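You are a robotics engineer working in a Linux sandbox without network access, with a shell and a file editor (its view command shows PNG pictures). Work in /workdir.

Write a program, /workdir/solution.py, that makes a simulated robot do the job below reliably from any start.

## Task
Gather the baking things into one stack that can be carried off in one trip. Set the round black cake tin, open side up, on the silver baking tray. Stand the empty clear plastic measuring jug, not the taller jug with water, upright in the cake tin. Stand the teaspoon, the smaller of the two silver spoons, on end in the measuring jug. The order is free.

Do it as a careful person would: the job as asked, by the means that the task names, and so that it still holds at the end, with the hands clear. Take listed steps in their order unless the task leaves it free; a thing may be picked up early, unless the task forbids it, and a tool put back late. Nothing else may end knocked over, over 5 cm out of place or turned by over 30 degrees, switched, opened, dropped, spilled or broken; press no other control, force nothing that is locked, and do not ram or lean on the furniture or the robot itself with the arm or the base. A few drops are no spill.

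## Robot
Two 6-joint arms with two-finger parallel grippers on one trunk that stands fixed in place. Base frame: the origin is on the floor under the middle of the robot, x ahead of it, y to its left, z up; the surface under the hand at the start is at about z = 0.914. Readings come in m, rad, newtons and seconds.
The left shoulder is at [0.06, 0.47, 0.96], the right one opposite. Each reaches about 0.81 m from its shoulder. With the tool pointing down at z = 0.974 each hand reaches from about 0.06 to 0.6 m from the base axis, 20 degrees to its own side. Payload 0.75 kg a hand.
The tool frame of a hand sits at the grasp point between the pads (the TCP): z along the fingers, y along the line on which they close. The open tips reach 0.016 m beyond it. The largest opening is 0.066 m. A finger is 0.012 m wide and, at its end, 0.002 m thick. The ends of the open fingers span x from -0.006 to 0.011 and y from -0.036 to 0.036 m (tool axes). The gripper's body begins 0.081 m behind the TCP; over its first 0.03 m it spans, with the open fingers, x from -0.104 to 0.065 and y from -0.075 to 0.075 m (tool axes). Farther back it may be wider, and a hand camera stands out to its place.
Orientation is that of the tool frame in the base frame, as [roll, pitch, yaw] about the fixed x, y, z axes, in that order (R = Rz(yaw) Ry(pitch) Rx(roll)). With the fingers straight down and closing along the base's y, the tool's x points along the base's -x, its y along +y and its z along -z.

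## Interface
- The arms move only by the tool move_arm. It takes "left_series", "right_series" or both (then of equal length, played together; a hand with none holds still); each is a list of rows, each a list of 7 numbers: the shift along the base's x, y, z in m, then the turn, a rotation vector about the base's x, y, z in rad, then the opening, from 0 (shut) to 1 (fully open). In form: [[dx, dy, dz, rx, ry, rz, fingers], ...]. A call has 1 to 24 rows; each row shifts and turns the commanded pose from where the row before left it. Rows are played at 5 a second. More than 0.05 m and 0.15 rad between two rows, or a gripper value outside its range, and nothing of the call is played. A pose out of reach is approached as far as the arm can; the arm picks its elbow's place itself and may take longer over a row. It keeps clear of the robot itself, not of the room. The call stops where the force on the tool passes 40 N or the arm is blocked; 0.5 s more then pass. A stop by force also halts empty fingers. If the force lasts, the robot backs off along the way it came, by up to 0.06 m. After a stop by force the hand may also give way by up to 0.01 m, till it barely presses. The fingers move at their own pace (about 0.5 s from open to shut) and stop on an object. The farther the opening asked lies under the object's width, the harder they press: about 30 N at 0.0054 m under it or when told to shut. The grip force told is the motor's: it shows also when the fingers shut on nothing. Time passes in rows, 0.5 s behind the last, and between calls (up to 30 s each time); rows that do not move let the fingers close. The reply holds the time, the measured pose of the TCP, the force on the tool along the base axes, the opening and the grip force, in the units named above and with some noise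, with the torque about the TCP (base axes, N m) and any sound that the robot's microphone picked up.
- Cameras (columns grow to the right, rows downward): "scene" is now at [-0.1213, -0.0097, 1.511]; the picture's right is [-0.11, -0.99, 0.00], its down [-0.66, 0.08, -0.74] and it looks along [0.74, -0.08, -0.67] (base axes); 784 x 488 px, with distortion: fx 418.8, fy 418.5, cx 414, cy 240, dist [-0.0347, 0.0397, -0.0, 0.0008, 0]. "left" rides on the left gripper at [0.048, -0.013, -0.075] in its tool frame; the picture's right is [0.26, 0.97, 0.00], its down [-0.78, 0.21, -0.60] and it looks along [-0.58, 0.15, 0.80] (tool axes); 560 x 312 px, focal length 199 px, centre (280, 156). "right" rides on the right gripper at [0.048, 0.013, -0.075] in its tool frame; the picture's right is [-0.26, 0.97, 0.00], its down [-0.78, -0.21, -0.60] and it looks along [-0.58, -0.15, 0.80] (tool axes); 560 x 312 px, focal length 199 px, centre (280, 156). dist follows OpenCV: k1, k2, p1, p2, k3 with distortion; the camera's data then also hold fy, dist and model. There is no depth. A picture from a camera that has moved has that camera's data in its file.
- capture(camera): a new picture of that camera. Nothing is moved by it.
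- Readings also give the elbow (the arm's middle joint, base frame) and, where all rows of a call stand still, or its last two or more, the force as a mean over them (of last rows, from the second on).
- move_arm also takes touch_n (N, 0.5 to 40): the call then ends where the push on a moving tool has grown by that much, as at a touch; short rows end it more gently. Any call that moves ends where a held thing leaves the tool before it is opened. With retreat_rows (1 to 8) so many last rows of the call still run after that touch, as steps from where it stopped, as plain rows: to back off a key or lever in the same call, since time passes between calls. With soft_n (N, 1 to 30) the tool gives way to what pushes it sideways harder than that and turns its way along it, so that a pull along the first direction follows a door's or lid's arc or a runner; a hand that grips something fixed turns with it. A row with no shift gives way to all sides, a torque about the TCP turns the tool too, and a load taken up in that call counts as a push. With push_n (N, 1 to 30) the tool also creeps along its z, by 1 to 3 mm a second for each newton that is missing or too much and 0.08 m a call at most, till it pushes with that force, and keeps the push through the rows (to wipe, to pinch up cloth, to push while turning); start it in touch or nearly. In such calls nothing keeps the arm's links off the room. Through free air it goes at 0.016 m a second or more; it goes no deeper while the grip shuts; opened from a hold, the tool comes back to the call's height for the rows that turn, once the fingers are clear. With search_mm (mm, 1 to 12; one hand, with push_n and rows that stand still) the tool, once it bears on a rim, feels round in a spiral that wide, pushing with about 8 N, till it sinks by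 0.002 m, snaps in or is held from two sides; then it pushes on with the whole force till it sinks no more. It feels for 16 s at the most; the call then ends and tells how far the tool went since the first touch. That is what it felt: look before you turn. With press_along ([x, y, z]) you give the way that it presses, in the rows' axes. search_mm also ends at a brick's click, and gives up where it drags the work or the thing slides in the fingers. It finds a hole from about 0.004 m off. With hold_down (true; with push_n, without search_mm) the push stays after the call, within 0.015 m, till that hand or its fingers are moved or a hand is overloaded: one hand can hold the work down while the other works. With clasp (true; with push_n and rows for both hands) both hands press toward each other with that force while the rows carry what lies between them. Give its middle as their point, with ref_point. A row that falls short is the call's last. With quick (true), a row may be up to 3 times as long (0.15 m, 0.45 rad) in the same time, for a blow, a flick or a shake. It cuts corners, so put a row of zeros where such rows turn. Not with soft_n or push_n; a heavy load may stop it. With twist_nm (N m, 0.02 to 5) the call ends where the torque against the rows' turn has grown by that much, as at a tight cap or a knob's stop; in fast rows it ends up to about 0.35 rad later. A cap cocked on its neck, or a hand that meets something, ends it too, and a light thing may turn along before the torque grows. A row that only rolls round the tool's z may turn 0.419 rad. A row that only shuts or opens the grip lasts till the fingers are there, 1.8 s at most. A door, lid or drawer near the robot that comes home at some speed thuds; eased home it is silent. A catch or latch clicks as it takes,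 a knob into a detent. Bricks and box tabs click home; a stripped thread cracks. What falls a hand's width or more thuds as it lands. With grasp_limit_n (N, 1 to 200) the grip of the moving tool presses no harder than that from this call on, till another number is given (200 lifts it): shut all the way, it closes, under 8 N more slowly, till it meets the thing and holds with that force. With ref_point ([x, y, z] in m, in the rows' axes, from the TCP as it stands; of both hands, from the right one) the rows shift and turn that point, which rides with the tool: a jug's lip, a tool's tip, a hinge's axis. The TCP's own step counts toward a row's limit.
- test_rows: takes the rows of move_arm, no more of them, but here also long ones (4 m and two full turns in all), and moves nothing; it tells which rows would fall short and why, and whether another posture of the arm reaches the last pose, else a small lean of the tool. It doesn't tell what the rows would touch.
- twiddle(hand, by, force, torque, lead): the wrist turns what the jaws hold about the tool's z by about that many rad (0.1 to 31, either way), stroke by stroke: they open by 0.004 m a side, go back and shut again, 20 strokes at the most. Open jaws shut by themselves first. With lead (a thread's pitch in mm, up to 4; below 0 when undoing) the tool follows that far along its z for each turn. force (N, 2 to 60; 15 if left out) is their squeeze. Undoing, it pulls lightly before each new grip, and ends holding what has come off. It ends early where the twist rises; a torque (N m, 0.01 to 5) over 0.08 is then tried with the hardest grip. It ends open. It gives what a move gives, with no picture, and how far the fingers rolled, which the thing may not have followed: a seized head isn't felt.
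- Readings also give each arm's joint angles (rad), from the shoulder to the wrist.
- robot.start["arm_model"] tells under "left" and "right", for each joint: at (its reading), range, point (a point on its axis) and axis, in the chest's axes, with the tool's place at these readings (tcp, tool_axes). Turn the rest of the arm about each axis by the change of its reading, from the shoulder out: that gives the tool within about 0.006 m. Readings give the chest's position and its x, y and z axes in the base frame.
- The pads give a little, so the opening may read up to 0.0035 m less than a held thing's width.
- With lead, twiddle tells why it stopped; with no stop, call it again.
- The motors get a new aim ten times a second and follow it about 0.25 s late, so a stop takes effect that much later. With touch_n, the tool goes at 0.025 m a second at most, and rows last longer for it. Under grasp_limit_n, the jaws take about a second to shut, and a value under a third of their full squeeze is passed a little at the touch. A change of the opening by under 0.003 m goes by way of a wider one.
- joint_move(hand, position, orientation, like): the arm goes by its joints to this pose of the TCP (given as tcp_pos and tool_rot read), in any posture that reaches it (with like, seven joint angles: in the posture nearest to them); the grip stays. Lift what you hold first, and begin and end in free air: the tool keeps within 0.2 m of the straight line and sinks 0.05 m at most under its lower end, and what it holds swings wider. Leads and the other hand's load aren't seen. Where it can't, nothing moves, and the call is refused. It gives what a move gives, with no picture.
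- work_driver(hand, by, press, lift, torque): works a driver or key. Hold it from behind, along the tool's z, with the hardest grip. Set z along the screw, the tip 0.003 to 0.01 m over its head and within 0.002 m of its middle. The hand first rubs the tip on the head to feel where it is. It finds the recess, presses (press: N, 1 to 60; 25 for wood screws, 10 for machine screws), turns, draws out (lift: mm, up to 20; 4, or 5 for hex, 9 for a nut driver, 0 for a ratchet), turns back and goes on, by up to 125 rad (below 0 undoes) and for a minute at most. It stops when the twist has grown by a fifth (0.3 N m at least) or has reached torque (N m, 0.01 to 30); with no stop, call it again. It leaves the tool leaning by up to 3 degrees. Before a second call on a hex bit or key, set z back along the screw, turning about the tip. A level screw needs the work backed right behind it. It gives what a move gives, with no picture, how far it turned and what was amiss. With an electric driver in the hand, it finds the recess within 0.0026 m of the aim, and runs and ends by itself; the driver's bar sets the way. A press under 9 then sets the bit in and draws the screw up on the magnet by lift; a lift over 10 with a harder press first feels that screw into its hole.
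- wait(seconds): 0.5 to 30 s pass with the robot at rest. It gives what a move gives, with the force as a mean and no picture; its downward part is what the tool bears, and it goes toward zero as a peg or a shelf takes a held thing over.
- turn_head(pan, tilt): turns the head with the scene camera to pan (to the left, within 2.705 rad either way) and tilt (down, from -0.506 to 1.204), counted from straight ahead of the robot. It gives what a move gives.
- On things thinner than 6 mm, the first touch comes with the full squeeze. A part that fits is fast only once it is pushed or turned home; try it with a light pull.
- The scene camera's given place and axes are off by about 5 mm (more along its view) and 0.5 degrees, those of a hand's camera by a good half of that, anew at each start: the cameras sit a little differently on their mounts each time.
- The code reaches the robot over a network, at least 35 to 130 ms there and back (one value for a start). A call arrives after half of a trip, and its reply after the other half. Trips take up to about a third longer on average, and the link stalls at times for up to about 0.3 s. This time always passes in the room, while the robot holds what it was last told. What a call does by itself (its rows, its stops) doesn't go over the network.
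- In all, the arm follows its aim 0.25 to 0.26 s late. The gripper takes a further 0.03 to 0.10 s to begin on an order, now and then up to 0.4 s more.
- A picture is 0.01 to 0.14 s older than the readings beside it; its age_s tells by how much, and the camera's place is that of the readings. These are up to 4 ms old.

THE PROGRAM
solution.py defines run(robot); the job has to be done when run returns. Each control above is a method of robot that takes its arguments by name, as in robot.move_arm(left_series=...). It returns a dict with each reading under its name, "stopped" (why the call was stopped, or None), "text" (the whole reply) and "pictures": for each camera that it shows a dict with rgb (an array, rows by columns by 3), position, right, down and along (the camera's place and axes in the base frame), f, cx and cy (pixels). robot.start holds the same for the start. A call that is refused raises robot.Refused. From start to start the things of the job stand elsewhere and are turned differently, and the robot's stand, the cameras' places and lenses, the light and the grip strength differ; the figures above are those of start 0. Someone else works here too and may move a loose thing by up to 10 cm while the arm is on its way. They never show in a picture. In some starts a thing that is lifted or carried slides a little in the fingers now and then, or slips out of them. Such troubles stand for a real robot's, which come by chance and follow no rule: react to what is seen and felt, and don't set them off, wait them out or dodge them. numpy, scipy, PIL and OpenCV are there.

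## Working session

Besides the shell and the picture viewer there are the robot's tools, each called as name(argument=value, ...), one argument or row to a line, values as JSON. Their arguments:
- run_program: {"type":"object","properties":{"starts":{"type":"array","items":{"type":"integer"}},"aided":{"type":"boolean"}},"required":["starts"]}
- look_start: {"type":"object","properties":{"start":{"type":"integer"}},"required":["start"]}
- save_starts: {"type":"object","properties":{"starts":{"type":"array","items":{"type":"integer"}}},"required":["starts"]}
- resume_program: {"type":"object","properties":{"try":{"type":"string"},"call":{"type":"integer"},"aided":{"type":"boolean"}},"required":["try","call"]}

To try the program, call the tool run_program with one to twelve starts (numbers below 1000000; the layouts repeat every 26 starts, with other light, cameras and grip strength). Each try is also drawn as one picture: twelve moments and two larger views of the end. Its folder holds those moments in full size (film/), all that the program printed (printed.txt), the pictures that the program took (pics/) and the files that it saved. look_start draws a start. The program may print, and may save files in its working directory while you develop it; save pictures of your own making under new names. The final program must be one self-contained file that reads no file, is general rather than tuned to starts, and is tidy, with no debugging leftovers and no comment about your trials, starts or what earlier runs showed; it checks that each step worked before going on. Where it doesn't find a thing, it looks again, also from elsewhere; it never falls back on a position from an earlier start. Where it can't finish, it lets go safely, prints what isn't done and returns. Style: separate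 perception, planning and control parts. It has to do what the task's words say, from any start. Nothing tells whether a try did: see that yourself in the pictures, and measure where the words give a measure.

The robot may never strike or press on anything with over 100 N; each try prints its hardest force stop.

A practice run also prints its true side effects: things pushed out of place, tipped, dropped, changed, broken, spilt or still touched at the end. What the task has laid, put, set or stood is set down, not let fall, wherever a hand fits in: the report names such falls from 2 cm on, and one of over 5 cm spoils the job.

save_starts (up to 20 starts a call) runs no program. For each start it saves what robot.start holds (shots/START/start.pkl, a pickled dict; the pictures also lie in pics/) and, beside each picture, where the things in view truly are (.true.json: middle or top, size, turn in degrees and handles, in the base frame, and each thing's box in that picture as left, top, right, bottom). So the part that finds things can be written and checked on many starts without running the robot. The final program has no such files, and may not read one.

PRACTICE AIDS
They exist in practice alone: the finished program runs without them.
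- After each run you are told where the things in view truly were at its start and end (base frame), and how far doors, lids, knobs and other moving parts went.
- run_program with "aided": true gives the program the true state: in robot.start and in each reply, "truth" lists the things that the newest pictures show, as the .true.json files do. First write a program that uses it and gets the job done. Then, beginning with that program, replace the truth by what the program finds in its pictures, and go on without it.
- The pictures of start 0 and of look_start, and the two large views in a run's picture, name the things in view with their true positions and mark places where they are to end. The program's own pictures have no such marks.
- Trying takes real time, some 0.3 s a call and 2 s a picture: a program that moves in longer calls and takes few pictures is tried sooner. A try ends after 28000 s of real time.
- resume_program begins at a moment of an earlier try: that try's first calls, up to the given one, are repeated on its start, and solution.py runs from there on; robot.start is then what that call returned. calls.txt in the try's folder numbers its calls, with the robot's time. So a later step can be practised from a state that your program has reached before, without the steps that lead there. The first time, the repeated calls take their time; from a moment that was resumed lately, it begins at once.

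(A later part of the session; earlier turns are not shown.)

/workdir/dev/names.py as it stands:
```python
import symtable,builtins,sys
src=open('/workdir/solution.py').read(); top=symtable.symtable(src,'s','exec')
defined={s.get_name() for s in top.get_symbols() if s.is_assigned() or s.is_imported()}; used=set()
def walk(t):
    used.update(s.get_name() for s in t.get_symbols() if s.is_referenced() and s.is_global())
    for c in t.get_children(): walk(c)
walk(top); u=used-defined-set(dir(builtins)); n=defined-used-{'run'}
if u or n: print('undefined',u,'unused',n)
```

```bash
cd /workdir && cat src/a_base.py src/b_shapes.py src/e_control.py
```

```text
"""Stacks the cake tin on the baking tray, the measuring jug in the tin and the teaspoon in the jug."""
import copy
from collections import namedtuple

import numpy as np
import cv2
from scipy import ndimage
from scipy.spatial.transform import Rotation, Slerp

COUNTER_Z = 0.914
WORK_AREA = ((0.18, 0.88), (-0.66, 0.72))
UP = np.array([0.0, 0.0, 1.0])


# ============================== geometry ==============================

def turn(rotvec):
    return Rotation.from_rotvec(np.reshape(rotvec, (-1, 3))).as_matrix().reshape(np.shape(rotvec) + (3,))


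def about(axis, angle):
    """Rotation matrices about a coordinate axis (0, 1 or 2) for one angle or many."""
    return turn(np.multiply.outer(angle, np.eye(3)[axis]))


def rotvec_of(matrix):
    return Rotation.from_matrix(matrix).as_rotvec()


def length(v):
    return np.linalg.norm(v, axis=-1)


def unit(v):
    return v / length(v)[..., None]


def wrap(angle):
    return (angle + np.pi) % (2 * np.pi) - np.pi


def level(angle):
    """Horizontal unit vectors at the given bearings."""
    return np.stack([np.cos(angle), np.sin(angle), np.zeros(np.shape(angle))], -1)


def bearing(v):
    return np.arctan2(v[..., 1], v[..., 0])


def flat(v):
    return v * [1.0, 1.0, 0.0]


def grid(*axes):
    return np.stack(np.meshgrid(*axes, indexing="ij"), -1).reshape(-1, len(axes))


def apply(axes, vectors):
    return np.einsum("...ij,...j->...i", axes, vectors)


def riding(positions, axes, points):
    """Where points, given in own axes, lie for each of some positions and axes."""
    return positions[..., None, :] + points @ np.swapaxes(axes, -1, -2)


class Place:
    """A position with axes; for a thing that was seen, also how well its shape matched the picture."""

    def __init__(self, position, axes=None, match=0.0):
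        self.position = np.array(position, float)
        self.axes = np.eye(3) if axes is None else axes
        self.match = match

    @property
    def yaw(self):
        return bearing(self.axes[:, 0])

    @property
    def tilt(self):
        return np.arccos(np.clip(self.axes[2, 2], -1, 1))

    def to_base(self, points):
        return self.position + np.asarray(points) @ self.axes.T

    def to_own(self, points):
        return (np.asarray(points) - self.position) @ self.axes

    def shifted(self, shift):
        return Place(self.position + shift, self.axes, self.match)

    def relative(self, other):
        """The other place in this one's axes."""
        return Place(self.to_own(other.position), self.axes.T @ other.axes)

    def carrying(self, relative):
        """The inverse of relative."""
        return Place(self.to_base(relative.position), self.axes @ relative.axes)


# ============================== shapes ==============================
# A thing's own origin is the middle of its foot. A tint weighs the log colour channels so that
# the thing is brighter than the counter. An outline is given, for each eye point in own axes, as
# points, tangents, inward directions and visibility.

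PALE = (-0.7, 0.0, 1.0)
DARK = (-1.0, 0.0, 0.5)
BRIGHT = (0.0, 0.0, 1.0)


class Vessel:
    """An open, round, slightly tapered vessel."""

    def __init__(self, name, foot, top, rim, height, floor, clear):
        self.name, self.foot, self.top, self.rim = name, foot, top, rim
        self.height, self.floor, self.clear = height, floor, clear
        self.taper = (top - foot) / height
        self.tint = PALE if clear else DARK

    def radius(self, z):
        return self.foot + self.taper * z

    def outline(self, eyes, n):
        eyes = eyes[:, None, :]
        facing = bearing(eyes)
        near_half = np.arccos(np.clip(self.radius(eyes[..., 2]) / np.maximum(length(flat(eyes)), 1e-6), -1, 1))
        around = np.linspace(-np.pi, np.pi, n, endpoint=False)
        out = level(facing + around)
        near = np.abs(around) < near_half
        rim_seen = np.abs(np.abs(around) - near_half) > 0.25 if self.clear else ~near
        parts = [(self.rim * out + self.height * UP, np.cross(UP, out), -UP - self.taper * out, rim_seen),
                 (self.foot * out + 0.003 * UP, np.cross(UP, out), UP + self.taper * out, near)]
        z = np.linspace(0.1, 0.9, n // 4 if self.clear else n // 10)[:, None] * self.height
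        for side in (-1, 1):
            out = level(facing + side * near_half) + np.zeros_like(z)
            seen = np.broadcast_to(near_half > 0.3, out.shape[:2])
            parts.append((self.radius(z) * out + z * UP, UP + self.taper * out, -out, seen))
        return [np.concatenate(column, 1) for column in zip(*parts)]

    def hull(self):
        out = level(np.linspace(0, 2 * np.pi, 32))
        return np.concatenate([self.foot * out, self.rim * out + self.height * UP])

    def near_wall(self, eye):
        """The part of the wall that hides the inside from the eye, as flat pieces."""
        half = np.arccos(min(self.rim / length(flat(eye)), 1))
        out = level(bearing(eye) + np.linspace(-half, half, 13))
        edges = np.stack([self.foot * out, self.rim * out + self.height * UP], 1)
        return np.concatenate([edges[:-1], edges[1:]], 1)


class Tray:
    """A shallow rectangle with round corners, its long side along x."""
    name, tint = "baking tray", PALE
    half, corner, height, floor = np.array([0.195, 0.135]), 0.02, 0.017, 0.004

    def outline(self, eyes, n):
        points, inward = [], []
        for out in level(np.arange(4) * np.pi / 2):
            along = np.cross(UP, out)
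            span = np.abs(along[:2]) @ self.half - self.corner
            for s in np.linspace(-span, span, n // 4):
                points.append(out * (np.abs(out[:2]) @ self.half) + s * along + self.height * UP)
                inward.append(-out)
        columns = (np.array(points), np.cross(UP, inward), np.array(inward), np.ones(len(points), bool))
        return [np.broadcast_to(c, (len(eyes),) + c.shape) for c in columns]

    def hull(self):
        return grid([-self.half[0], self.half[0]], [-self.half[1], self.half[1]], [0.0, self.height])


class Spoon:
    """A spoon lying along x with its bowl at +x, its length and width given as multiples of the teaspoon's."""
    name = "teaspoon"

    def __init__(self, longer=1.0, wider=1.0):
        self.longer, self.wider = longer, wider
        self.half_length = 0.07 * longer

    def hull(self):
        return grid([-self.half_length, 0.0, self.half_length], [-0.015, 0.015], [0.0, 0.014])

    def pattern(self, spacing, blur):
        """Points on and around the spoon, and how much of it a blurred picture shows at each."""
        border = 0.01 + 2 * blur
        rows = int((0.015 * self.wider + border) / spacing)
        x, y = grid(np.arange(-self.half_length - border, self.half_length + border, spacing), np.arange(-rows, rows + 1) * spacing).T
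        along = x / self.longer
        z = self.longer * np.interp(along, [-0.07, -0.05, 0.012, 0.028, 0.07], [0.003, 0.002, 0.012, 0.007, 0.008])
        handle = np.maximum(np.abs(y) - self.longer * np.interp(along, [-0.05, 0.01], [0.004, 0.0026]),
                            self.longer * (np.abs(along + 0.02) - 0.05))
        a, b = 0.023 * self.longer, 0.0145 * self.wider
        u, v = (x - self.half_length + a) / a, y / b
        oval = np.hypot(u, v) + 1e-6
        outside = np.minimum(handle, (oval - 1) * oval / (np.hypot(u / a, v / b) + 1e-4))
        keep = outside < border
        return np.stack([x, y, z], -1)[keep], 0.5 - 0.5 * np.tanh(outside[keep] / (1.2 * blur))


TIN = Vessel("cake tin", foot=0.100, top=0.102, rim=0.105, height=0.074, floor=0.004, clear=False)
JUG = Vessel("measuring jug", foot=0.0497, top=0.060, rim=0.059, height=0.145, floor=0.004, clear=True)
JUG_HANDLE = np.array([[0.066, 0, 0.132], [0.074, 0, 0.132], [0.082, 0, 0.132], [0.091, 0, 0.127]]
                      + [[0.096 - 0.005 * s, 0, 0.114 - 0.082 * s] for s in np.linspace(0, 1, 12)])
JUG_HANDLE_SECTION = (0.0045, 0.011)
TRAY = Tray()
TEASPOON = Spoon()
LONGER_CUTLERY = [Spoon(1.35, 1.35), Spoon(1.35, 0.9)]
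SPOON_BOWL = np.array([0.047, 0.0, 0.008])

MAX_OPENING = 0.066
TIP_REACH = 0.016


def finger_corners(side, width):
    """Corners of one finger in tool axes."""
    return np.array([[0.002 + sign * x, side * (width / 2 + y), z]
                     for z, x, thick in ((0.018, 0.005, 0.003), (-0.042, 0.028, 0.028), (-0.06, 0.022, 0.028))
                     for sign in (-1, 1) for y in (0, thick)])


# The gripper behind its fingers, as groups of points in tool axes: rails, camera, bracket and wrist.
GRIPPER_BODY = [grid([-0.03, 0.0, 0.026], np.linspace(-0.075, 0.075, 7), [-0.07, -0.095]),
                np.concatenate([grid([0.026, 0.04, 0.062], [-0.022, 0, 0.022], [-0.078]), grid([0.05], [-0.022, 0.022], [-0.066])]),
                np.concatenate([grid([x], [-0.025, 0, 0.025], [z]) for x, z in (
                    (-0.04, -0.08), (-0.065, -0.105), (-0.087, -0.099), (-0.108, -0.092), (-0.118, -0.115), (-0.07, -0.132))]),
                grid([-0.036, 0.036], [-0.036, 0.036], np.linspace(-0.11, -0.23, 5))]


# ============================== control ==============================

class Arm:
    """One arm. Its pose is kept in the scene camera's frame: the reading less the error seen last."""

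    def __init__(self, robot, side):
        self.robot, self.side = robot, side
        self.kin = Kinematics(robot.start, side)
        self.opening = MAX_OPENING
        self.load = None
        self.forget_error()
        self.read(robot.start)

    def read(self, reply):
        self.reading = Place(reply[f"{self.side}_tcp_pos"], Rotation.from_euler("xyz", reply[f"{self.side}_tool_rot"]).as_matrix())
        self.width = reply[f"{self.side}_grip_width"]

    @property
    def tool(self):
        return Place(self.reading.position - self.shift_error, self.reading.axes @ self.turn_error.T)

    @property
    def holding(self):
        return self.opening == 0 and self.width > 0.001

    @property
    def carried(self):
        """Points on what the hand carries, in tool axes."""
        return self.load.place.to_base(self.load.shape.hull()) if self.load else np.zeros((0, 3))

    def align(self, seen, known):
        """Takes the reading's error from a thing that the hand camera has at seen and that stands at known;
        tells whether that error is small enough to be believed."""
        tool = known.carrying(seen.relative(self.tool))
        if length(self.reading.position - tool.position) > 0.035:
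            return False
        self.shift_error, self.turn_error = self.reading.position - tool.position, tool.axes.T @ self.reading.axes
        return True

    def forget_error(self):
        self.shift_error, self.turn_error = np.zeros(3), np.eye(3)

    def look(self):
        view = View(self.robot.capture(camera=self.side)["pictures"][self.side])
        camera = self.tool.carrying(self.reading.relative(Place(view.position, view.axes)))
        view.position, view.axes = camera.position, camera.axes
        return view.without([self.tool.to_base(finger_corners(side, self.width)) for side in (-1, 1)], 8)

    def play(self, rows, **options):
        """Plays rows of shifts and turns; tells why they were stopped, if they were."""
        rows = [[*map(float, row), self.opening / MAX_OPENING] for row in rows]
        for i in range(0, len(rows), 24):
            try:
                reply = self.robot.move_arm(**{f"{self.side}_series": rows[i:i + 24]}, **options)
            except self.robot.Refused as refusal:
                raise Setback(str(refusal)) from refusal
            self.read(reply)
            if reply["stopped"]:
                return reply["stopped"]
        return None

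    def rows_through(self, poses, step, spin, ease=True):
        """Rows that pass through the poses at up to step metres and spin radians each, easing in and out."""
        poses = [self.tool] + list(poses)
        positions, turns = np.array([p.position for p in poses]), Rotation.from_matrix([p.axes for p in poses])
        spans = np.maximum(length(np.diff(positions, axis=0)) / step, (turns[1:] * turns[:-1].inv()).magnitude() / spin)
        marks = np.concatenate([[0], np.cumsum(spans + 1e-6)])
        pace = np.ones(int(np.ceil(marks[-1])))
        if ease:
            pace = np.concatenate([[0.5], pace[1:], [0.5]])
        times = np.minimum(np.concatenate([[0], np.cumsum(pace)]) * marks[-1] / pace.sum(), marks[-1])
        positions = np.stack([np.interp(times, marks, column) for column in positions.T], 1)
        turns = Slerp(marks, turns)(times)
        positions[1:] = self.kin.within_reach(positions[1:] + self.shift_error, turns[1:].as_matrix() @ self.turn_error) - self.shift_error
        return np.hstack([np.diff(positions, axis=0), (turns[1:] * turns[:-1].inv()).as_rotvec()])

    def move(self, *poses, step=0.03, spin=0.12):
        for _ in range(2):
            stopped = self.play(self.rows_through(poses, step, spin))
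            if self.load and not self.holding:
                raise Setback(f"the {self.load.shape.name} is not in the fingers")
            if not stopped:
                return
            if not self.kin.stretched(self.reading):  # at a stretch, the joints' friction alone reads as a large force
                break
            poses = poses[np.argmin([length(pose.position - self.tool.position) for pose in poses]):]
        raise Setback(stopped)

    def settle(self, pose, step=0.015, tolerance=0.004):
        """Moves to a pose and takes up what the soft joints leave of the way."""
        for _ in range(3):
            if length(pose.position - self.tool.position) < tolerance and length(rotvec_of(pose.axes @ self.tool.axes.T)) < 0.06:
                return
            self.move(pose, step=step)
        if length(pose.position - self.tool.position) > tolerance + 0.012:
            raise Setback(f"the {self.side} hand did not get where it was sent")

    def travel(self, goal, things):
        step, spin = (0.03, 0.11) if self.load else (0.045, 0.14)
        self.move(*plan_travel(self.kin, self.tool, goal, things, self.carried), step=step, spin=spin)

    def set_opening(self, opening):
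        self.opening = opening
        self.play([np.zeros(6)])

    def press_down(self, rows):
        stopped = self.play([np.zeros(6)] * rows, push_n=4, press_along=[0, 0, -1])
        if stopped:
            raise Setback(stopped)

    def sink(self, rows, lowest):
        """Goes down until the tool, or what it holds, bears lightly on something; tells whether it did above lowest."""
        self.press_down(rows)
        while self.tool.position[2] > lowest:
            before = self.tool.position[2]
            self.press_down(4)
            if before - self.tool.position[2] < 0.0012:
                return True
        return False

    def touch_down(self, z):
        """Sets the fingertips on the surface at height z and takes the reading's error from that.
        Beyond the surface's edge they stop a little below it."""
        reach = self.tool.position[2] - self.tool.to_base(gripper_points(self.width)[0])[:, 2].min()
        if self.sink(10, z + reach - 0.018):
            self.shift_error = self.shift_error + (self.tool.position[2] - reach - z) * UP

    def shut_on_surface(self):
        """Shuts the fingers with their tips kept on the surface, so that they catch a flat thing."""
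        for self.opening, rows in ((0.016, 7), (0, 4)):
            self.press_down(rows)

    def rise(self, way, step=0.015):
        """Shifts the tool by way, and again if the soft joints leave it much too low."""
        goal = self.tool.shifted(way)
        for _ in range(3):
            self.move(goal, step=step)
            if self.tool.position[2] > goal.position[2] - 0.018:
                return

    def let_go(self, opening, way):
        """Opens the fingers and draws them away."""
        self.load = None
        self.set_opening(opening)
        self.rise(way)
```

```bash
cd /workdir && cat src/c_percep.py; cat build.sh; ls dev runs/018_start47 runs/018_start47/film
```

```text
# ============================== perception ==============================

class View:
    """A picture with its camera model and a mask of the pixels that nothing is known to hide."""

    def __init__(self, picture):
        self.rgb = np.asarray(picture["rgb"])
        self.position = np.array(picture["position"], float)
        u, _, vt = np.linalg.svd(np.stack([picture["right"], picture["down"], picture["along"]], 1))
        self.axes = u @ vt
        self.focal = np.array([picture["f"], picture.get("fy", picture["f"])], float)
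        self.centre = np.array([picture["cx"], picture["cy"]], float) - 0.5
        self.dist = np.array(picture.get("dist", np.zeros(5)), float)
        self.usable = np.zeros(self.rgb.shape[:2], np.uint8)
        self.usable[5:-5, 5:-5] = 1
        self.log = np.log(self.rgb.astype(np.float32) + 10)
        self.known_slopes = {}
        self.least_share = 0.6  # an outline of which less is usable matches less well
        self.tint = None  # replaces a thing's own tint where it is not seen against the counter

    def distort(self, xy):
        k1, k2, p1, p2, k3 = self.dist
        x, y = xy[..., 0], xy[..., 1]
        r2 = np.minimum(x * x + y * y, 3.0)
        radial = 1 + r2 * (k1 + r2 * (k2 + r2 * k3))
        return np.stack([x * radial + 2 * p1 * x * y + p2 * (r2 + 2 * x * x),
                         y * radial + 2 * p2 * x * y + p1 * (r2 + 2 * y * y)], -1)

    def project(self, points):
        local = (np.asarray(points) - self.position) @ self.axes
        xy = np.clip(local[..., :2] / np.maximum(local[..., 2:], 1e-3), -20, 20)
        return self.distort(xy) * self.focal + self.centre

    def scale(self, point):
        """Pixels per metre at a point."""
        return self.focal[0] / max((point - self.position) @ self.axes[:, 2], 0.03)

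    def slopes(self, tint, blur):
        """The tinted picture's slopes to the right and downward."""
        tint = self.tint or tint
        if (tint, blur) not in self.known_slopes:
            image = self.log @ np.array(tint, np.float32)
            self.known_slopes[tint, blur] = [blur * ndimage.gaussian_filter(image, blur, order=o) for o in ((0, 1), (1, 0))]
        return self.known_slopes[tint, blur]

    def without(self, solids, margin):
        """A copy in which the given convex solids, grown by margin pixels, are masked out."""
        hidden = np.zeros_like(self.usable)
        for corners in solids:
            ahead = corners[(corners - self.position) @ self.axes[:, 2] > 0.005]
            if len(ahead) > 2:
                cv2.fillConvexPoly(hidden, cv2.convexHull(np.round(self.project(ahead)).astype(np.int32)), 1)
        view = copy.copy(self)
        view.usable = self.usable * (cv2.dilate(hidden, np.ones((2 * margin + 1,) * 2, np.uint8)) == 0)
        return view


def sample(image, pixels, order=1):
    return ndimage.map_coordinates(image, [pixels[..., 1], pixels[..., 0]], order=order, mode="nearest")


def peaks(positions, scores, apart, count):
    """Indices of the best scores that lie some way apart."""
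    chosen = []
    for i in np.argsort(-scores)[:3000]:
        if all(length(positions[i] - positions[j]) > apart for j in chosen):
            chosen.append(i)
            if len(chosen) == count:
                break
    return chosen


def area_points(spacing, z, around=None, radius=0.0):
    """A level grid over the work area, or over a disc around a point."""
    if around is None:
        return grid(np.arange(*WORK_AREA[0], spacing), np.arange(*WORK_AREA[1], spacing), [z])
    steps = np.arange(-int(radius / spacing), int(radius / spacing) + 1) * spacing
    offsets = grid(steps, steps, [0.0])
    return flat(around) + z * UP + offsets[length(offsets) <= radius]


def best_of(places):
    return max(places, key=lambda place: place.match)


def outline_samples(view, shape, positions, axes, n):
    """For each position: outline points, their pixels, inward picture normals, visibility and usability."""
    points, tangents, inward, seen = shape.outline((view.position - positions) @ axes, n)
    points = positions[:, None] + points @ axes.T
    pixels = view.project(points)
    along = view.project(points + 1e-3 * tangents @ axes.T) - pixels
    normals = unit(np.stack([-along[..., 1], along[..., 0]], -1) + 1e-9)
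    normals *= np.sign(np.sum(normals * (view.project(points + 1e-3 * inward @ axes.T) - pixels), -1, keepdims=True))
    return points, pixels, normals, seen, seen & (sample(view.usable, pixels, 0) > 0)


def edge_agreement(slope_images, pixels, normals):
    """1 where the picture rises clearly along the normal, 0 where it is flat or rises another way."""
    slope = np.stack([sample(image, pixels) for image in slope_images], -1)
    return (np.sum(slope * normals, -1) / np.hypot(length(slope), 0.012)) ** 3


def outline_match(view, shape, positions, axes, blur, n=40):
    """How well the picture's edges follow the outline at each of the positions, from -1 to 1."""
    scores = []
    for i in range(0, len(positions), 2000):
        _, pixels, normals, seen, usable = outline_samples(view, shape, positions[i:i + 2000], axes, n)
        agreement = edge_agreement(view.slopes(shape.tint, blur), pixels, normals)
        scores.append(np.sum(agreement * usable, 1) / np.maximum(usable.sum(1), view.least_share * seen.sum(1)))
    return np.concatenate(scores)


def nearest_edges(view, shape, place, reach):
    """Outline points, how fast each crosses its edge as it moves, that edge's distance in pixels and its strength."""
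    points, pixels, normals, _, usable = outline_samples(view, shape, place.position[None], place.axes, 100)
    points, pixels, normals = points[usable], pixels[usable], normals[usable]
    steps = np.arange(-reach, reach + 0.01, 0.2)
    probes = pixels[:, None] + steps[:, None] * normals[:, None]
    rise = sum(sample(image, probes) * normals[:, k, None] for k, image in enumerate(view.slopes(shape.tint, 0.8)))
    rise = ndimage.gaussian_filter1d(rise, 2.5, axis=1)
    best = np.argmax(rise * np.exp(-0.5 * (steps / reach) ** 2), 1)
    strength = np.clip(rise[np.arange(len(best)), best] / 0.03, 0, 1) * (best > 0) * (best < len(steps) - 1)
    rates = np.stack([np.sum((view.project(points + 1e-4 * e) - pixels) * normals, -1) / 1e-4 for e in np.eye(3)], 1)
    return points, rates, steps[best], strength


def fit_outline(views, shape, guess, spread, prior=None, pivot=None, reaches=(6, 4, 3, 2, 2)):
    """Moves guess onto the pictures' edges. Spread tells how far it may shift, and turn about pivot, from prior."""
    prior = prior or guess
    pivot = prior.position if pivot is None else pivot
    stiffness = np.asarray(spread, float) ** -2

    def placed(x):
        swing = turn(x[3:])
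        return Place(pivot + swing @ (prior.position - pivot) + x[:3], swing @ prior.axes)

    x = np.concatenate([np.zeros(3), rotvec_of(guess.axes @ prior.axes.T)])
    x[:3] = guess.position - placed(x).position
    for reach in reaches:
        points, rates, distance, strength = map(np.concatenate, zip(*(nearest_edges(v, shape, placed(x), reach) for v in views)))
        jacobian = np.hstack([rates, np.cross(points - pivot - x[:3], rates)])
        change = np.zeros(6)
        for tolerance in np.array([1.0, 0.6, 0.35, 0.3]) * reach:
            weight = 0.45 * strength / (1 + ((distance - jacobian @ change) / tolerance) ** 2) ** 2
            change = np.linalg.solve(jacobian.T @ (weight[:, None] * jacobian) + np.diag(stiffness),
                                     jacobian.T @ (weight * distance) - stiffness * x)
        x = x + change
    place = placed(x)
    place.match = np.mean([outline_match(view, shape, place.position[None], place.axes, 1.0, 100) for view in views])
    return place


STANDING = (0.05, 0.05, 0.0005, 0.002, 0.002, 0.3)


def find_vessel(view, vessel, z=COUNTER_Z, around=None, radius=0.0):
    """The best match for a vessel that stands upright at height z."""
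    positions = area_points(0.01 if around is None else 0.006, z, around, radius)
    scores = outline_match(view, vessel, positions, np.eye(3), 1.8)
    fit = best_of(fit_outline([view], vessel, Place(positions[i]), STANDING) for i in peaks(positions, scores, 0.02, 5))
    return Place(fit.position, match=fit.match)


def find_tray(view, around=None, radius=0.0):
    positions = area_points(0.016, COUNTER_Z, around, radius)
    yaws = np.radians(np.arange(-90, 90, 6))
    scores = np.array([outline_match(view, TRAY, positions, about(2, yaw), 3.0, 24) for yaw in yaws])
    guesses = [Place(positions[i], about(2, yaws[np.argmax(scores[:, i])])) for i in peaks(positions, scores.max(0), 0.02, 10)]
    fit = best_of(fit_outline([view], TRAY, guess, (0.05, 0.05, 0.006, 0.002, 0.002, 0.3), reaches=(10, 7, 5, 3, 2, 2))
                  for guess in guesses)
    return Place(fit.position, about(2, fit.yaw), fit.match)


def find_again(view, shape, known):
    """Where a standing thing is now: its known place, unless another one nearby matches clearly better."""
    view = copy.copy(view)
    view.least_share = 0.3
    near = find_tray(view, known.position, 0.12) if shape is TRAY else find_vessel(view, shape, known.position[2], known.position, 0.12)
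    same = outline_match(view, shape, area_points(0.0015, known.position[2], known.position, 0.005), known.axes, 1.0, 100).max()
    if near.match < max(same + 0.1, 0.5) or length(flat(near.position - known.position)) < 0.007:
        return known
    return near.shifted((known.position - near.position) * UP)


def past(view, shape, place):
    """The view without what a thing covers."""
    return view.without([place.to_base(shape.hull())], 3)


def into_tin(view, tin):
    """The view for a thing that stands in the tin."""
    view = view.without(tin.to_base(TIN.near_wall(tin.to_own(view.position))), 2)
    view.tint = BRIGHT
    return view


def find_jug(view, tin, left_in_tin=None):
    """The measuring jug with the way its handle points, whether it stands on the counter or in the tin."""
    outside, inside = past(view, TIN, tin), into_tin(view, tin)
    on_counter = find_vessel(outside, JUG)
    in_tin = find_vessel(inside, JUG, tin.position[2] + TIN.floor, tin.position, 0.05)
    if on_counter.match > in_tin.match + (0.35 if left_in_tin else 0.2):  # less of the jug shows in the tin
        return with_handle([outside], on_counter, np.inf)
    if left_in_tin:
        return with_handle([inside], Place(in_tin.position, left_in_tin.axes, in_tin.match), 0.7)
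    return with_handle([inside], in_tin, np.inf)


def find_from_hand(view, shape, expected, tcp):
    """Finds a thing in a hand camera's view, which may be off by a shift and by a turn about the TCP."""
    across = np.linalg.svd((expected.position + UP * shape.height / 2 - view.position)[None])[2][1:]
    steps = np.linspace(-0.045, 0.045, 19)
    positions = expected.position + grid(steps, steps) @ across
    scores = outline_match(view, shape, positions, expected.axes, 2.5)
    return best_of(fit_outline([view], shape, Place(positions[i], expected.axes), (0.012, 0.012, 0.008, 0.03, 0.03, 0.03),
                               expected, tcp, (12, 9, 6, 4, 3, 2, 2)) for i in peaks(positions, scores, 0.009, 8))


def find_pinched(view, vessel, stood, tcp):
    """Finds a standing vessel that closing fingers at the TCP have drawn a little from where it stood."""
    return fit_outline([view], vessel, stood, (0.006, 0.006, 0.001, 0.03, 0.03, 0.12), pivot=tcp, reaches=(10, 8, 6, 4, 3, 2, 2))


def find_held(views, vessel, expected, tcp, play):
    """Finds a vessel that hangs from the TCP, up to about play metres sideways from where it is expected."""
    steps = np.linspace(-2.5, 2.5, 11) * play
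    positions = expected.position + grid(steps, steps, np.arange(-0.042, 0.02, 0.006))
    scores = sum(outline_match(view, vessel, positions, expected.axes, 2.0) for view in views)
    return best_of(fit_outline(views, vessel, Place(positions[i], expected.axes), (play, play, 0.012, 0.07, 0.07, 0.05),
                               expected, tcp, (8, 6, 4, 3, 2, 2)) for i in peaks(positions, scores, 0.011, 8))


HANDLE_YAWS = np.radians(np.arange(-180, 180, 2.0))


def handle_evidence(view, jug):
    """For each of HANDLE_YAWS, how clearly the view shows both edges of the jug's handle there."""
    axes = jug.axes @ about(2, HANDLE_YAWS - jug.yaw)
    tangent = unit(np.gradient(JUG_HANDLE, axis=0))
    centre = jug.position + np.einsum("mij,nj->mni", axes, JUG_HANDLE)
    thin = np.einsum("mij,nj->mni", axes, np.cross(tangent, [0, 1, 0]))
    across = unit(np.cross(np.einsum("mij,nj->mni", axes, tangent), centre - view.position))
    half = np.hypot(JUG_HANDLE_SECTION[0] * np.sum(across * thin, -1), JUG_HANDLE_SECTION[1] * np.sum(across * axes[:, None, :, 1], -1))
    slope_images, sides = view.slopes(PALE, 1.0), []
    for side in (-1, 1):
        pixels = view.project(centre + side * half[..., None] * across)
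        agreement = edge_agreement(slope_images, pixels, unit(view.project(centre) - pixels + 1e-9))
        sides.append(np.mean(agreement * sample(view.usable, pixels, 0), 1))
    return np.minimum(*sides)


def with_handle(views, jug, doubt):
    """The jug turned about its axis to where its handle shows, within about doubt radians."""
    evidence = sum(handle_evidence(view, jug) for view in views) - (wrap(HANDLE_YAWS - jug.yaw) / doubt) ** 2
    return Place(jug.position, jug.axes @ about(2, HANDLE_YAWS[np.argmax(evidence)] - jug.yaw), jug.match)


class Silhouettes:
    """What a view shows of narrow things that are greyer than the counter's wood, within radius of a point.
    Shadows do not count, nor does the soft glare that a near view shows."""

    def __init__(self, view, point, radius, least_share=0.8):
        self.view, self.scale, self.least_share = view, view.scale(point), least_share
        log = np.log(ndimage.gaussian_filter(view.rgb.astype(np.float32), (0.5, 0.5, 0)) + 3)
        grey = log @ np.array([-1.5, 1.0, 0.5], np.float32)
        smooth, wide, long = cv2.medianBlur(grey, 5), int(0.05 * self.scale) + 1, int(0.11 * self.scale)
        ground = ndimage.grey_opening(smooth, (wide, wide))
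        pixels = view.project(area_points(radius / 30, COUNTER_Z, point, radius))
        wood = np.percentile(np.append(sample(ground, pixels)[sample(view.usable, pixels, 0) > 0], 0), 20)
        self.usable = view.usable * (ground < wood + 0.3)
        for end in np.round(long * level(np.radians(np.arange(0, 180, 5)))[:, :2]).astype(int):
            line = cv2.line(np.zeros((2 * long + 1,) * 2, np.uint8), (long - end).tolist(), (long + end).tolist(), 1)
            ground = np.maximum(ground, cv2.dilate(cv2.erode(smooth, line, borderValue=-9), line[::-1, ::-1]))
        self.image = np.clip((np.abs(grey - ground - 0.02) - 0.04) / 0.14, 0, 1)
        if self.scale > 1200:
            sharp = np.clip(ndimage.gaussian_gradient_magnitude(view.log.mean(-1), 0.8) / 0.025 - 1, 0, 1)
            disc = cv2.getStructuringElement(cv2.MORPH_ELLIPSE, (int(0.015 * self.scale) | 1,) * 2)
            self.image = np.minimum(self.image, cv2.morphologyEx(sharp * self.usable, cv2.MORPH_CLOSE, disc))

    def matcher(self, spoon, blur):
        """A function that correlates the silhouettes with a spoon lying at each of some positions and axes."""
        points, wanted = spoon.pattern(1.5 * blur, blur)
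        image = ndimage.gaussian_filter(self.image, blur * self.scale)

        def match(positions, axes):
            pixels = self.view.project(riding(positions, axes, points))
            weight = sample(self.usable, pixels, 0) + 1e-6
            share = weight.mean(1)
            weight /= weight.sum(1, keepdims=True)
            seen = sample(image, pixels)
            seen = seen - np.sum(weight * seen, 1, keepdims=True)
            model = wanted - np.sum(weight * wanted, 1, keepdims=True)
            spread = np.sqrt((np.sum(weight * seen ** 2, 1) + 0.08 ** 2) * np.sum(weight * model ** 2, 1))
            return np.sum(weight * seen * model, 1) / spread * np.minimum(1, share / self.least_share)

        return match


def climb(score, steps, rounds):
    """Pattern search from zero for the parameters that score best; score rates rows of parameters."""
    moves = grid(*[[0.0, -s, s] if s else [0.0] for s in steps])
    x, value = np.zeros(len(steps)), 0.0
    for _ in range(6 * rounds):
        values = score(x + moves)
        best = np.argmax(values)
        x, value = x + moves[best], values[best]
        if best == 0:
            moves, rounds = moves / 2, rounds - 1
            if not rounds:
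                break
    return x, value


def slid(spoon, x):
    """Positions and axes of a lying spoon after rows of shifts along and across it and turns."""
    return spoon.position + x[:, :2] @ spoon.axes.T[:2], about(2, x[:, 2]) @ spoon.axes


def fit_spoon(silhouettes, spoon, guess, trials=np.zeros((1, 3)), doubt=np.inf):
    """Slides and turns a lying spoon onto the picture, from the best of some trial moves on.
    Doubt is the shift along the spoon that would cost the whole match."""
    coarse, fine = (silhouettes.matcher(spoon, blur) for blur in (0.003, max(0.8 / silhouettes.scale, 0.001)))

    def score(match, x):
        return match(*slid(guess, x)) - (x[:, 0] / doubt) ** 2

    first = trials[np.argmax(score(coarse, trials))]
    x, value = climb(lambda x: score(fine, first + x), (0.004, 0.002, 0.04), 3)
    (position,), (axes,) = slid(guess, (first + x)[None])
    return Place(position, axes, value)


CUTLERY_RANGE = 1.0  # from farther away, kinds of cutlery look more and more alike


def find_teaspoon(view, around=None, radius=0.0, doubted=()):
    """The best match for a lying spoon, leaving out those that longer cutlery explains better.
    A match counts for less at the doubted positions."""
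    sites = area_points(0.006, COUNTER_Z + SPOON_BOWL[2], around, radius)
    silhouettes = Silhouettes(view, sites.mean(0), radius + 0.04 if radius else 0.3)
    ring = level(np.arange(12) * np.pi / 6)
    inner, outer = (sample(silhouettes.image * silhouettes.usable, view.project(sites[:, None] + r * ring)).mean(1) for r in (0.008, 0.03))
    match = silhouettes.matcher(TEASPOON, 0.003)
    axes = about(2, np.radians(np.arange(0, 360, 4)))
    guesses = []
    for site in sites[peaks(sites, inner - outer, 0.005, 150)]:
        scores = match(site - axes @ SPOON_BOWL, axes)
        best = np.argmax(scores)
        guesses.append(Place(site - axes[best] @ SPOON_BOWL, axes[best], scores[best]))
    found = []
    for i in peaks(np.array([g.position for g in guesses]), np.array([g.match for g in guesses]), 0.015, 6):
        small = fit_spoon(silhouettes, TEASPOON, guesses[i])
        rival = best_of(fit_spoon(silhouettes, shape, small, grid([-0.024, -0.018, -0.012], [0], [0])) for shape in LONGER_CUTLERY)
        coarseness = max(length(small.position - view.position) / CUTLERY_RANGE, 1)
        found.append(Place(small.position, small.axes, small.match / coarseness * (small.match > rival.match)))
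    return max(found, key=lambda spoon: spoon.match - 0.1 * sum(length(spoon.position - p) < 0.03 for p in doubted))


def find_teaspoon_handle(view, expected):
    """The teaspoon in a close view, which shows its handle and little of its bowl."""
    trials = grid(np.linspace(-0.03, 0.03, 21), np.linspace(-0.021, 0.021, 15), [-0.08, 0, 0.08])
    return fit_spoon(Silhouettes(view, expected.position, 0.06, least_share=0.35), TEASPOON, expected, trials, 0.065)


def spoon_evidence(before, after, jug):
    """The largest share of a line from the jug's floor to its wall along which two views from one place differ."""
    old, new = (ndimage.gaussian_filter(view.log - np.median(view.log, (0, 1)), (0.6, 0.6, 0)) for view in (before, after))
    beyond = np.maximum(new - ndimage.maximum_filter(old, (3, 3, 1)), ndimage.minimum_filter(old, (3, 3, 1)) - new)
    changed = ndimage.maximum_filter(beyond.max(-1) > 0.06, 3)
    x, y, heading, slant = grid(*[np.linspace(-0.04, 0.04, 9)] * 2, np.radians(np.arange(0, 360, 15)), np.arange(0.1, 0.9, 0.07)).T
    feet = np.stack([x, y, np.full_like(x, JUG.floor)], -1)
    along = np.sin(slant)[:, None] * level(heading) + np.outer(np.cos(slant), UP)
    lines = feet[:, None] + np.linspace(0, 2 * TEASPOON.half_length, 40)[:, None] * along[:, None]
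    lines = lines[np.abs(length(flat(lines[:, -1])) - JUG.top + 0.008) < 0.01]
    return sample(changed.astype(np.uint8), after.project(jug.to_base(lines)), 0).mean(1).max()
#!/bin/sh
cd /workdir; cat src/*.py > solution.py; [ "$1" = final ] || cat dev/z_debug.py >> solution.py; python3 -m py_compile solution.py
python3 dev/names.py
dev:
ed.py
fits13.pkl
fits7.pkl
grid0.png
grid1.png
grid2.png
grid3.png
grid4.png
names.py
pv.py
rep.py
summ.py
t1.py
t10.py
t11.py
t12.py
t13.py
t14.py
t2.py
t3.py
t4.py
t5.py
t6.py
t7.py
t8.py
t9.py
util.py
v.png
w.png
z_debug.py

runs/018_start47:
calls.txt
ev.pkl
film
film.png
log.pkl
out.txt
pics
printed.txt
solution.py

runs/018_start47/film:
00_0s.png
01_14s.png
02_25s.png
03_34s.png
04_45s.png
05_58s.png
06_67s.png
07_78s.png
08_95s.png
09_121s.png
10_140s.png
11_152s.png
```

```bash
cd /workdir && cat dev/t8.py dev/ed.py dev/rep.py; OMP_NUM_THREADS=1 python3 -m dev.t8
```

```text
from dev.util import *
import time
from multiprocessing import Pool
globals().update(source())
st=pickle.load(open('shots/0/start.pkl','rb')); KL,KR=Kinematics(st,'left'),Kinematics(st,'right')
def layout(s):
    T={}
    for c in ('scene','left','right'):
        for t in json.load(open(f'shots/{s}/pics/000_{c}.true.json'))['things']: T[t['name'] if 'centre' in t else 'jb']=t
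    return {n:Place(flat(np.array(t.get('centre',t.get('top'))))+.914*UP,about(2,np.radians(t['yaw']))) for n,t in T.items()}
def one(s):
    P=layout(s)
    if 'jb' not in P: return f'{s} -'
    th={TIN:P['cake tin'],TRAY:P['baking tray'],JUG:P['jb']}; o=[]; t0=time.time()
    try:
        for v,K in ((TIN,KR),(JUG,KL)):
            p=plan_transfer(K,v,plan_tin_places(th[TRAY],KL.shoulder) if v is TIN else plan_jug_places(th[TIN],KL.shoulder),th)
            pk=th[v].carrying(p.grip); m,e=plan_carry(K,v,th[v],pk,p); tp=e.carrying(p.grip.relative(Place(np.zeros(3)))).tilt
            o.append(f"lean {np.pi-p.grip.tilt:.1f} s {K.strain(pk.position,pk.axes):.1f}/{K.strain(m.position,m.axes):.1f}/{K.strain(e.position,e.axes):.1f} tip {tp:.2f} "+(f"sh {length(flat(p.middle-th[TRAY].position))*1e3:.0f}" if v is TIN else f"at {np.degrees(bearing(p.grip.position)):.0f} sh {length(flat(p.middle-th[TIN].position))*1e3:.0f}"))
            th[v]=Place(seat(v,p.middle,p.yaw),about(2,p.yaw))
        g=P['teaspoon'].carrying(plan_spoon_grip(KL,P['teaspoon'],th)); h=g.relative(squared(P['teaspoon'],g)); o.append(f"sp {(np.pi-g.tilt)*np.sign(h.axes[0,0]):.1f} s {KL.strain(g.position,g.axes):.1f}")
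        hi,lo,c=plan_insertion(KL,h,th); f=th[JUG].to_own(lo.carrying(h).to_base([.07,0,.008]))
        o.append(f"ins {np.pi-lo.tilt:.2f}/{np.pi-hi.tilt:.2f} gap {f[2]*1e3-4:.0f} r {length(flat(f))*1e3:.0f} s {KL.strain(lo.position,lo.axes):.1f}/{KL.strain(hi.position,hi.axes):.1f} room {wall_distance(th[JUG].to_own(lo.to_base(np.concatenate(gripper_points(.014)))),JUG).min()*1e3:.0f} c {c:.1f}")
    except Setback as e: o.append(str(e))
    return f"{s} {' | '.join(o)}"
if __name__=='__main__': print('\n'.join(Pool(2).map(one,range(26))))
def sub(f,a,b):
    f='/workdir/src/'+f if '/' not in f else f
    s=open(f).read(); assert s.count(a)==1,(f,a,s.count(a)); open(f,'w').write(s.replace(a,b))
def between(f,a,b,new):
    f='/workdir/src/'+f if '/' not in f else f
    s=open(f).read(); i=s.index(a); j=s.index(b,i) if b else len(s); open(f,'w').write(s[:i]+new+s[j:])
"""compact report of runs: python3 -m dev.rep PREFIX"""
from dev.util import *
import re
from scipy.spatial.transform import Rotation
mm=lambda v:','.join(str(int(round(x*1000))) for x in np.atleast_1d(v))
for d in sorted(sum((glob.glob(f'runs/{p}*') for p in sys.argv[1:]),[]),key=lambda d:(d[:8],int(d.split('start')[1]))):
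    E=pickle.load(open(d+'/ev.pkl','rb')); txt=open(d+'/out.txt').read(); o=[]
    for i,e in enumerate(E):
        T=e['truth']; 
        if not T or i<2: continue
        P=E[i-1]['truth']; R=Rotation.from_euler('xyz',e['rot']).as_matrix(); h=-R[:2,0]/np.linalg.norm(R[:2,0]); H=np.array([h,[-h[1],h[0]]])
        near=lambda: min(('tin','jug'),key=lambda k:abs(np.linalg.norm(T[k][0][:2]-e['pos'][:2])-(.1 if k=='tin' else .06))+abs(e['pos'][2]-(.96 if k=='tin' else 1.04)))
        if 'pinch/set_opening' in e['tag']:
            k=near(); kk='jb' if k=='jug' else k; Q=E[i-3]['truth']
            o.append(f"{k} push {mm(H@(T[kk][0]-Q[kk][0])[:2])} t{T[k][2]} e {mm(H@e['err'][0][:2])},{mm(e['err'][0][2])} w{e['w']*1e3:.1f}")
        if 'set_down/let_go/set_opening' in e['tag']:
            k=near(); o.append(f"fall {mm(P[k][0][2]-T[k][0][2])} t{P[k][2]} F{E[i-1]['F'][2]:.0f}")
        if 'stand_spoon/let_go/set_opening' in e['tag']:
            F=E[-1]['truth']; j0=[x for x in E[:i] if 'take_spoon' in x['tag']][-1]['truth']
            o.append(f"spoon fall {mm(P['spoon'][0][2]-F['spoon'][0][2])} t{P['spoon'][2]}>{F['spoon'][2]} at {mm(H@(P['spoon'][0]-j0['jb'][0])[:2])} jug t{P['jug'][2]} moved {mm(np.linalg.norm(F['jb'][0]-j0['jb'][0]))}")
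        if 'shut_on_surface' in e['tag'] and 'shut_on_surface' in E[i-1]['tag']: o.append(f"sp z{mm(e['pos'][2])} F{e['F'][2]:.0f} w{e['w']*1e3:.1f}")
    print(d[5:],' | '.join(o))
    x=re.findall(r'SETBACK (.*)',txt)+re.findall(r'(spoon_evidence .*)',txt)+re.findall(r'(\w*Error.*)',txt)
    print('    hand',' '.join(re.findall(r'find_from_hand .* m0?(.\d+)>',txt)),'; held',' '.join(re.findall(r'find_held .* m0?(.\d+)>',txt)),';','; '.join(y[:70] for y in x))
0 lean 0.3 s 0.0/0.0/0.1 tip 0.00 sh 15 | lean 0.7 s 0.1/0.5/0.4 tip 0.13 at -128 sh 0 | sp 0.6 s 0.0 | ins 0.83/1.06 gap 5 r 7 s 0.0/0.5 room 8 c 1.1
1 lean 0.5 s 0.0/0.0/0.4 tip 0.10 sh 45 | lean 0.3 s 0.0/0.0/0.4 tip 0.13 at 107 sh 0 | sp 0.6 s 0.0 | ins 0.69/0.84 gap 9 r 7 s 0.0/0.5 room 9 c 0.8
2 lean 0.4 s 0.0/0.0/0.5 tip 0.05 sh 30 | lean 0.4 s 0.0/0.3/0.5 tip 0.13 at -66 sh 0 | sp 0.6 s 0.0 | ins 0.69/0.89 gap 9 r 7 s 0.0/0.5 room 9 c 0.8
3 lean 0.4 s 0.0/0.0/0.5 tip 0.07 sh 41 | lean 0.6 s 0.0/0.4/0.4 tip 0.13 at -126 sh 0 | sp 0.5 s 0.2 | ins 0.86/1.01 gap 9 r 0 s 0.0/0.4 room 8 c 1.2
4 lean 0.4 s 0.0/0.0/0.4 tip 0.08 sh 45 | lean 0.6 s 0.0/0.4/0.4 tip 0.03 at 74 sh 0 | sp 0.6 s 0.0 | ins 0.69/0.87 gap 9 r 7 s 0.0/0.4 room 9 c 0.8
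5 lean 0.5 s 0.0/0.0/0.4 tip 0.07 sh 47 | lean 0.5 s 0.0/0.2/0.4 tip 0.10 at 95 sh 0 | sp 0.5 s 0.0 | ins 0.86/0.96 gap 9 r 0 s 0.0/0.4 room 8 c 1.2
6 lean 0.4 s 0.0/0.0/0.4 tip 0.07 sh 41 | lean 0.6 s 0.0/0.4/0.4 tip 0.13 at -106 sh 0 | sp 0.6 s 0.0 | ins 0.69/0.97 gap 9 r 7 s 0.2/0.6 room 9 c 0.9
7 lean 0.4 s 0.0/0.0/0.4 tip 0.00 sh 47 | lean 0.6 s 0.0/0.3/0.5 tip 0.10 at -64 sh 0 | sp 0.6 s 0.0 | ins 0.69/0.94 gap 9 r 7 s 0.0/0.6 room 9 c 0.8
8 lean 0.5 s 0.0/0.0/0.5 tip 0.10 sh 60 | lean 0.7 s 0.0/0.3/0.4 tip 0.13 at -128 sh 0 | sp 0.6 s 0.0 | ins 0.76/1.01 gap 9 r 0 s 0.1/0.6 room 8 c 1.1
9 lean 0.4 s 0.0/0.0/0.4 tip 0.07 sh 41 | lean 0.6 s 0.0/0.0/0.5 tip 0.10 at -126 sh 0 | sp 0.6 s 0.0 | ins 0.69/0.97 gap 9 r 7 s 0.1/0.5 room 9 c 0.8
10 lean 0.4 s 0.0/0.0/0.5 tip 0.05 sh 30 | lean 0.3 s 0.0/0.4/0.4 tip 0.05 at -93 sh 0 | sp 0.6 s 0.0 | ins 0.69/0.77 gap 9 r 7 s 0.0/0.5 room 9 c 0.8
11 lean 0.4 s 0.0/0.0/0.4 tip 0.07 sh 41 | lean 0.6 s 0.0/0.0/0.5 tip 0.10 at -126 sh 0 | sp 0.6 s 0.0 | ins 0.69/0.94 gap 9 r 7 s 0.0/0.6 room 9 c 0.8
12 lean 0.5 s 0.0/0.0/0.5 tip 0.10 sh 45 | lean 0.4 s 0.0/0.0/0.5 tip 0.10 at -104 sh 0 | sp -0.5 s 0.0 | ins 0.79/0.91 gap 5 r 7 s 0.0/0.4 room 10 c 0.3
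13 lean 0.2 s 0.0/0.0/0.0 tip 0.00 sh 58 | lean 0.7 s 0.0/0.0/0.4 tip 0.15 at 128 sh 8 | sp 0.6 s 0.0 | ins 0.83/1.06 gap 5 r 7 s 0.0/0.5 room 8 c 1.1
14 lean 0.4 s 0.0/0.0/0.4 tip 0.00 sh 15 | lean 0.8 s 0.1/0.4/0.3 tip 0.03 at 130 sh 0 | sp 0.6 s 0.0 | ins 0.69/0.99 gap 9 r 7 s 0.3/0.5 room 9 c 0.9
15 lean 0.3 s 0.0/0.0/0.1 tip 0.00 sh 0 | lean 0.8 s 0.0/0.4/0.4 tip 0.07 at -130 sh 0 | sp 0.6 s 0.0 | ins 0.69/0.97 gap 9 r 7 s 0.2/0.6 room 9 c 0.9
16 lean 0.4 s 0.0/0.0/0.4 tip 0.08 sh 41 | lean 0.5 s 0.0/0.0/0.5 tip 0.10 at -55 sh 0 | sp 0.6 s 0.0 | ins 0.69/0.92 gap 9 r 7 s 0.0/0.5 room 9 c 0.8
17 -
18 lean 0.3 s 0.0/0.0/0.0 tip 0.00 sh 15 | lean 0.6 s 0.0/0.0/0.5 tip 0.10 at 54 sh 0 | sp 0.6 s 0.2 | ins 0.69/0.97 gap 9 r 7 s 0.1/0.5 room 9 c 0.9
19 lean 0.4 s 0.0/0.0/0.4 tip 0.07 sh 41 | lean 0.6 s 0.0/0.4/0.5 tip 0.10 at -126 sh 0 | sp 0.6 s 0.0 | ins 0.69/0.97 gap 9 r 7 s 0.1/0.5 room 9 c 0.8
20 lean 0.1 s 0.0/0.0/0.0 tip 0.00 sh 41 | lean 0.8 s 0.0/0.3/0.4 tip 0.10 at 130 sh 8 | sp 0.6 s 0.0 | ins 0.76/1.01 gap 9 r 0 s 0.1/0.6 room 8 c 1.1
21 lean 0.1 s 0.0/0.0/0.0 tip 0.00 sh 61 | lean 0.8 s 0.4/0.4/0.5 tip 0.18 at -110 sh 8 | sp 0.6 s 0.0 | ins 0.83/1.13 gap 5 r 7 s 0.5/0.5 room 8 c 1.5
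22 lean 0.2 s 0.0/0.0/0.0 tip 0.00 sh 61 | lean 0.8 s 0.5/0.4/0.6 tip 0.23 at -140 sh 16 | sp 0.5 s 0.0 | ins 0.86/1.19 gap 9 r 0 s 0.6/0.5 room 8 c 2.1
23 lean 0.3 s 0.0/0.0/0.0 tip 0.00 sh 15 | lean 0.8 s 0.1/0.5/0.4 tip 0.13 at -120 sh 0 | sp 0.6 s 0.0 | ins 0.76/1.04 gap 9 r 0 s 0.2/0.5 room 8 c 1.1
24 lean 0.1 s 0.0/0.0/0.0 tip 0.00 sh 61 | lean 0.8 s 0.0/0.3/0.4 tip 0.18 at 130 sh 8 | sp 0.6 s 0.0 | ins 0.83/1.11 gap 5 r 7 s 0.3/0.6 room 8 c 1.2
25 -
```

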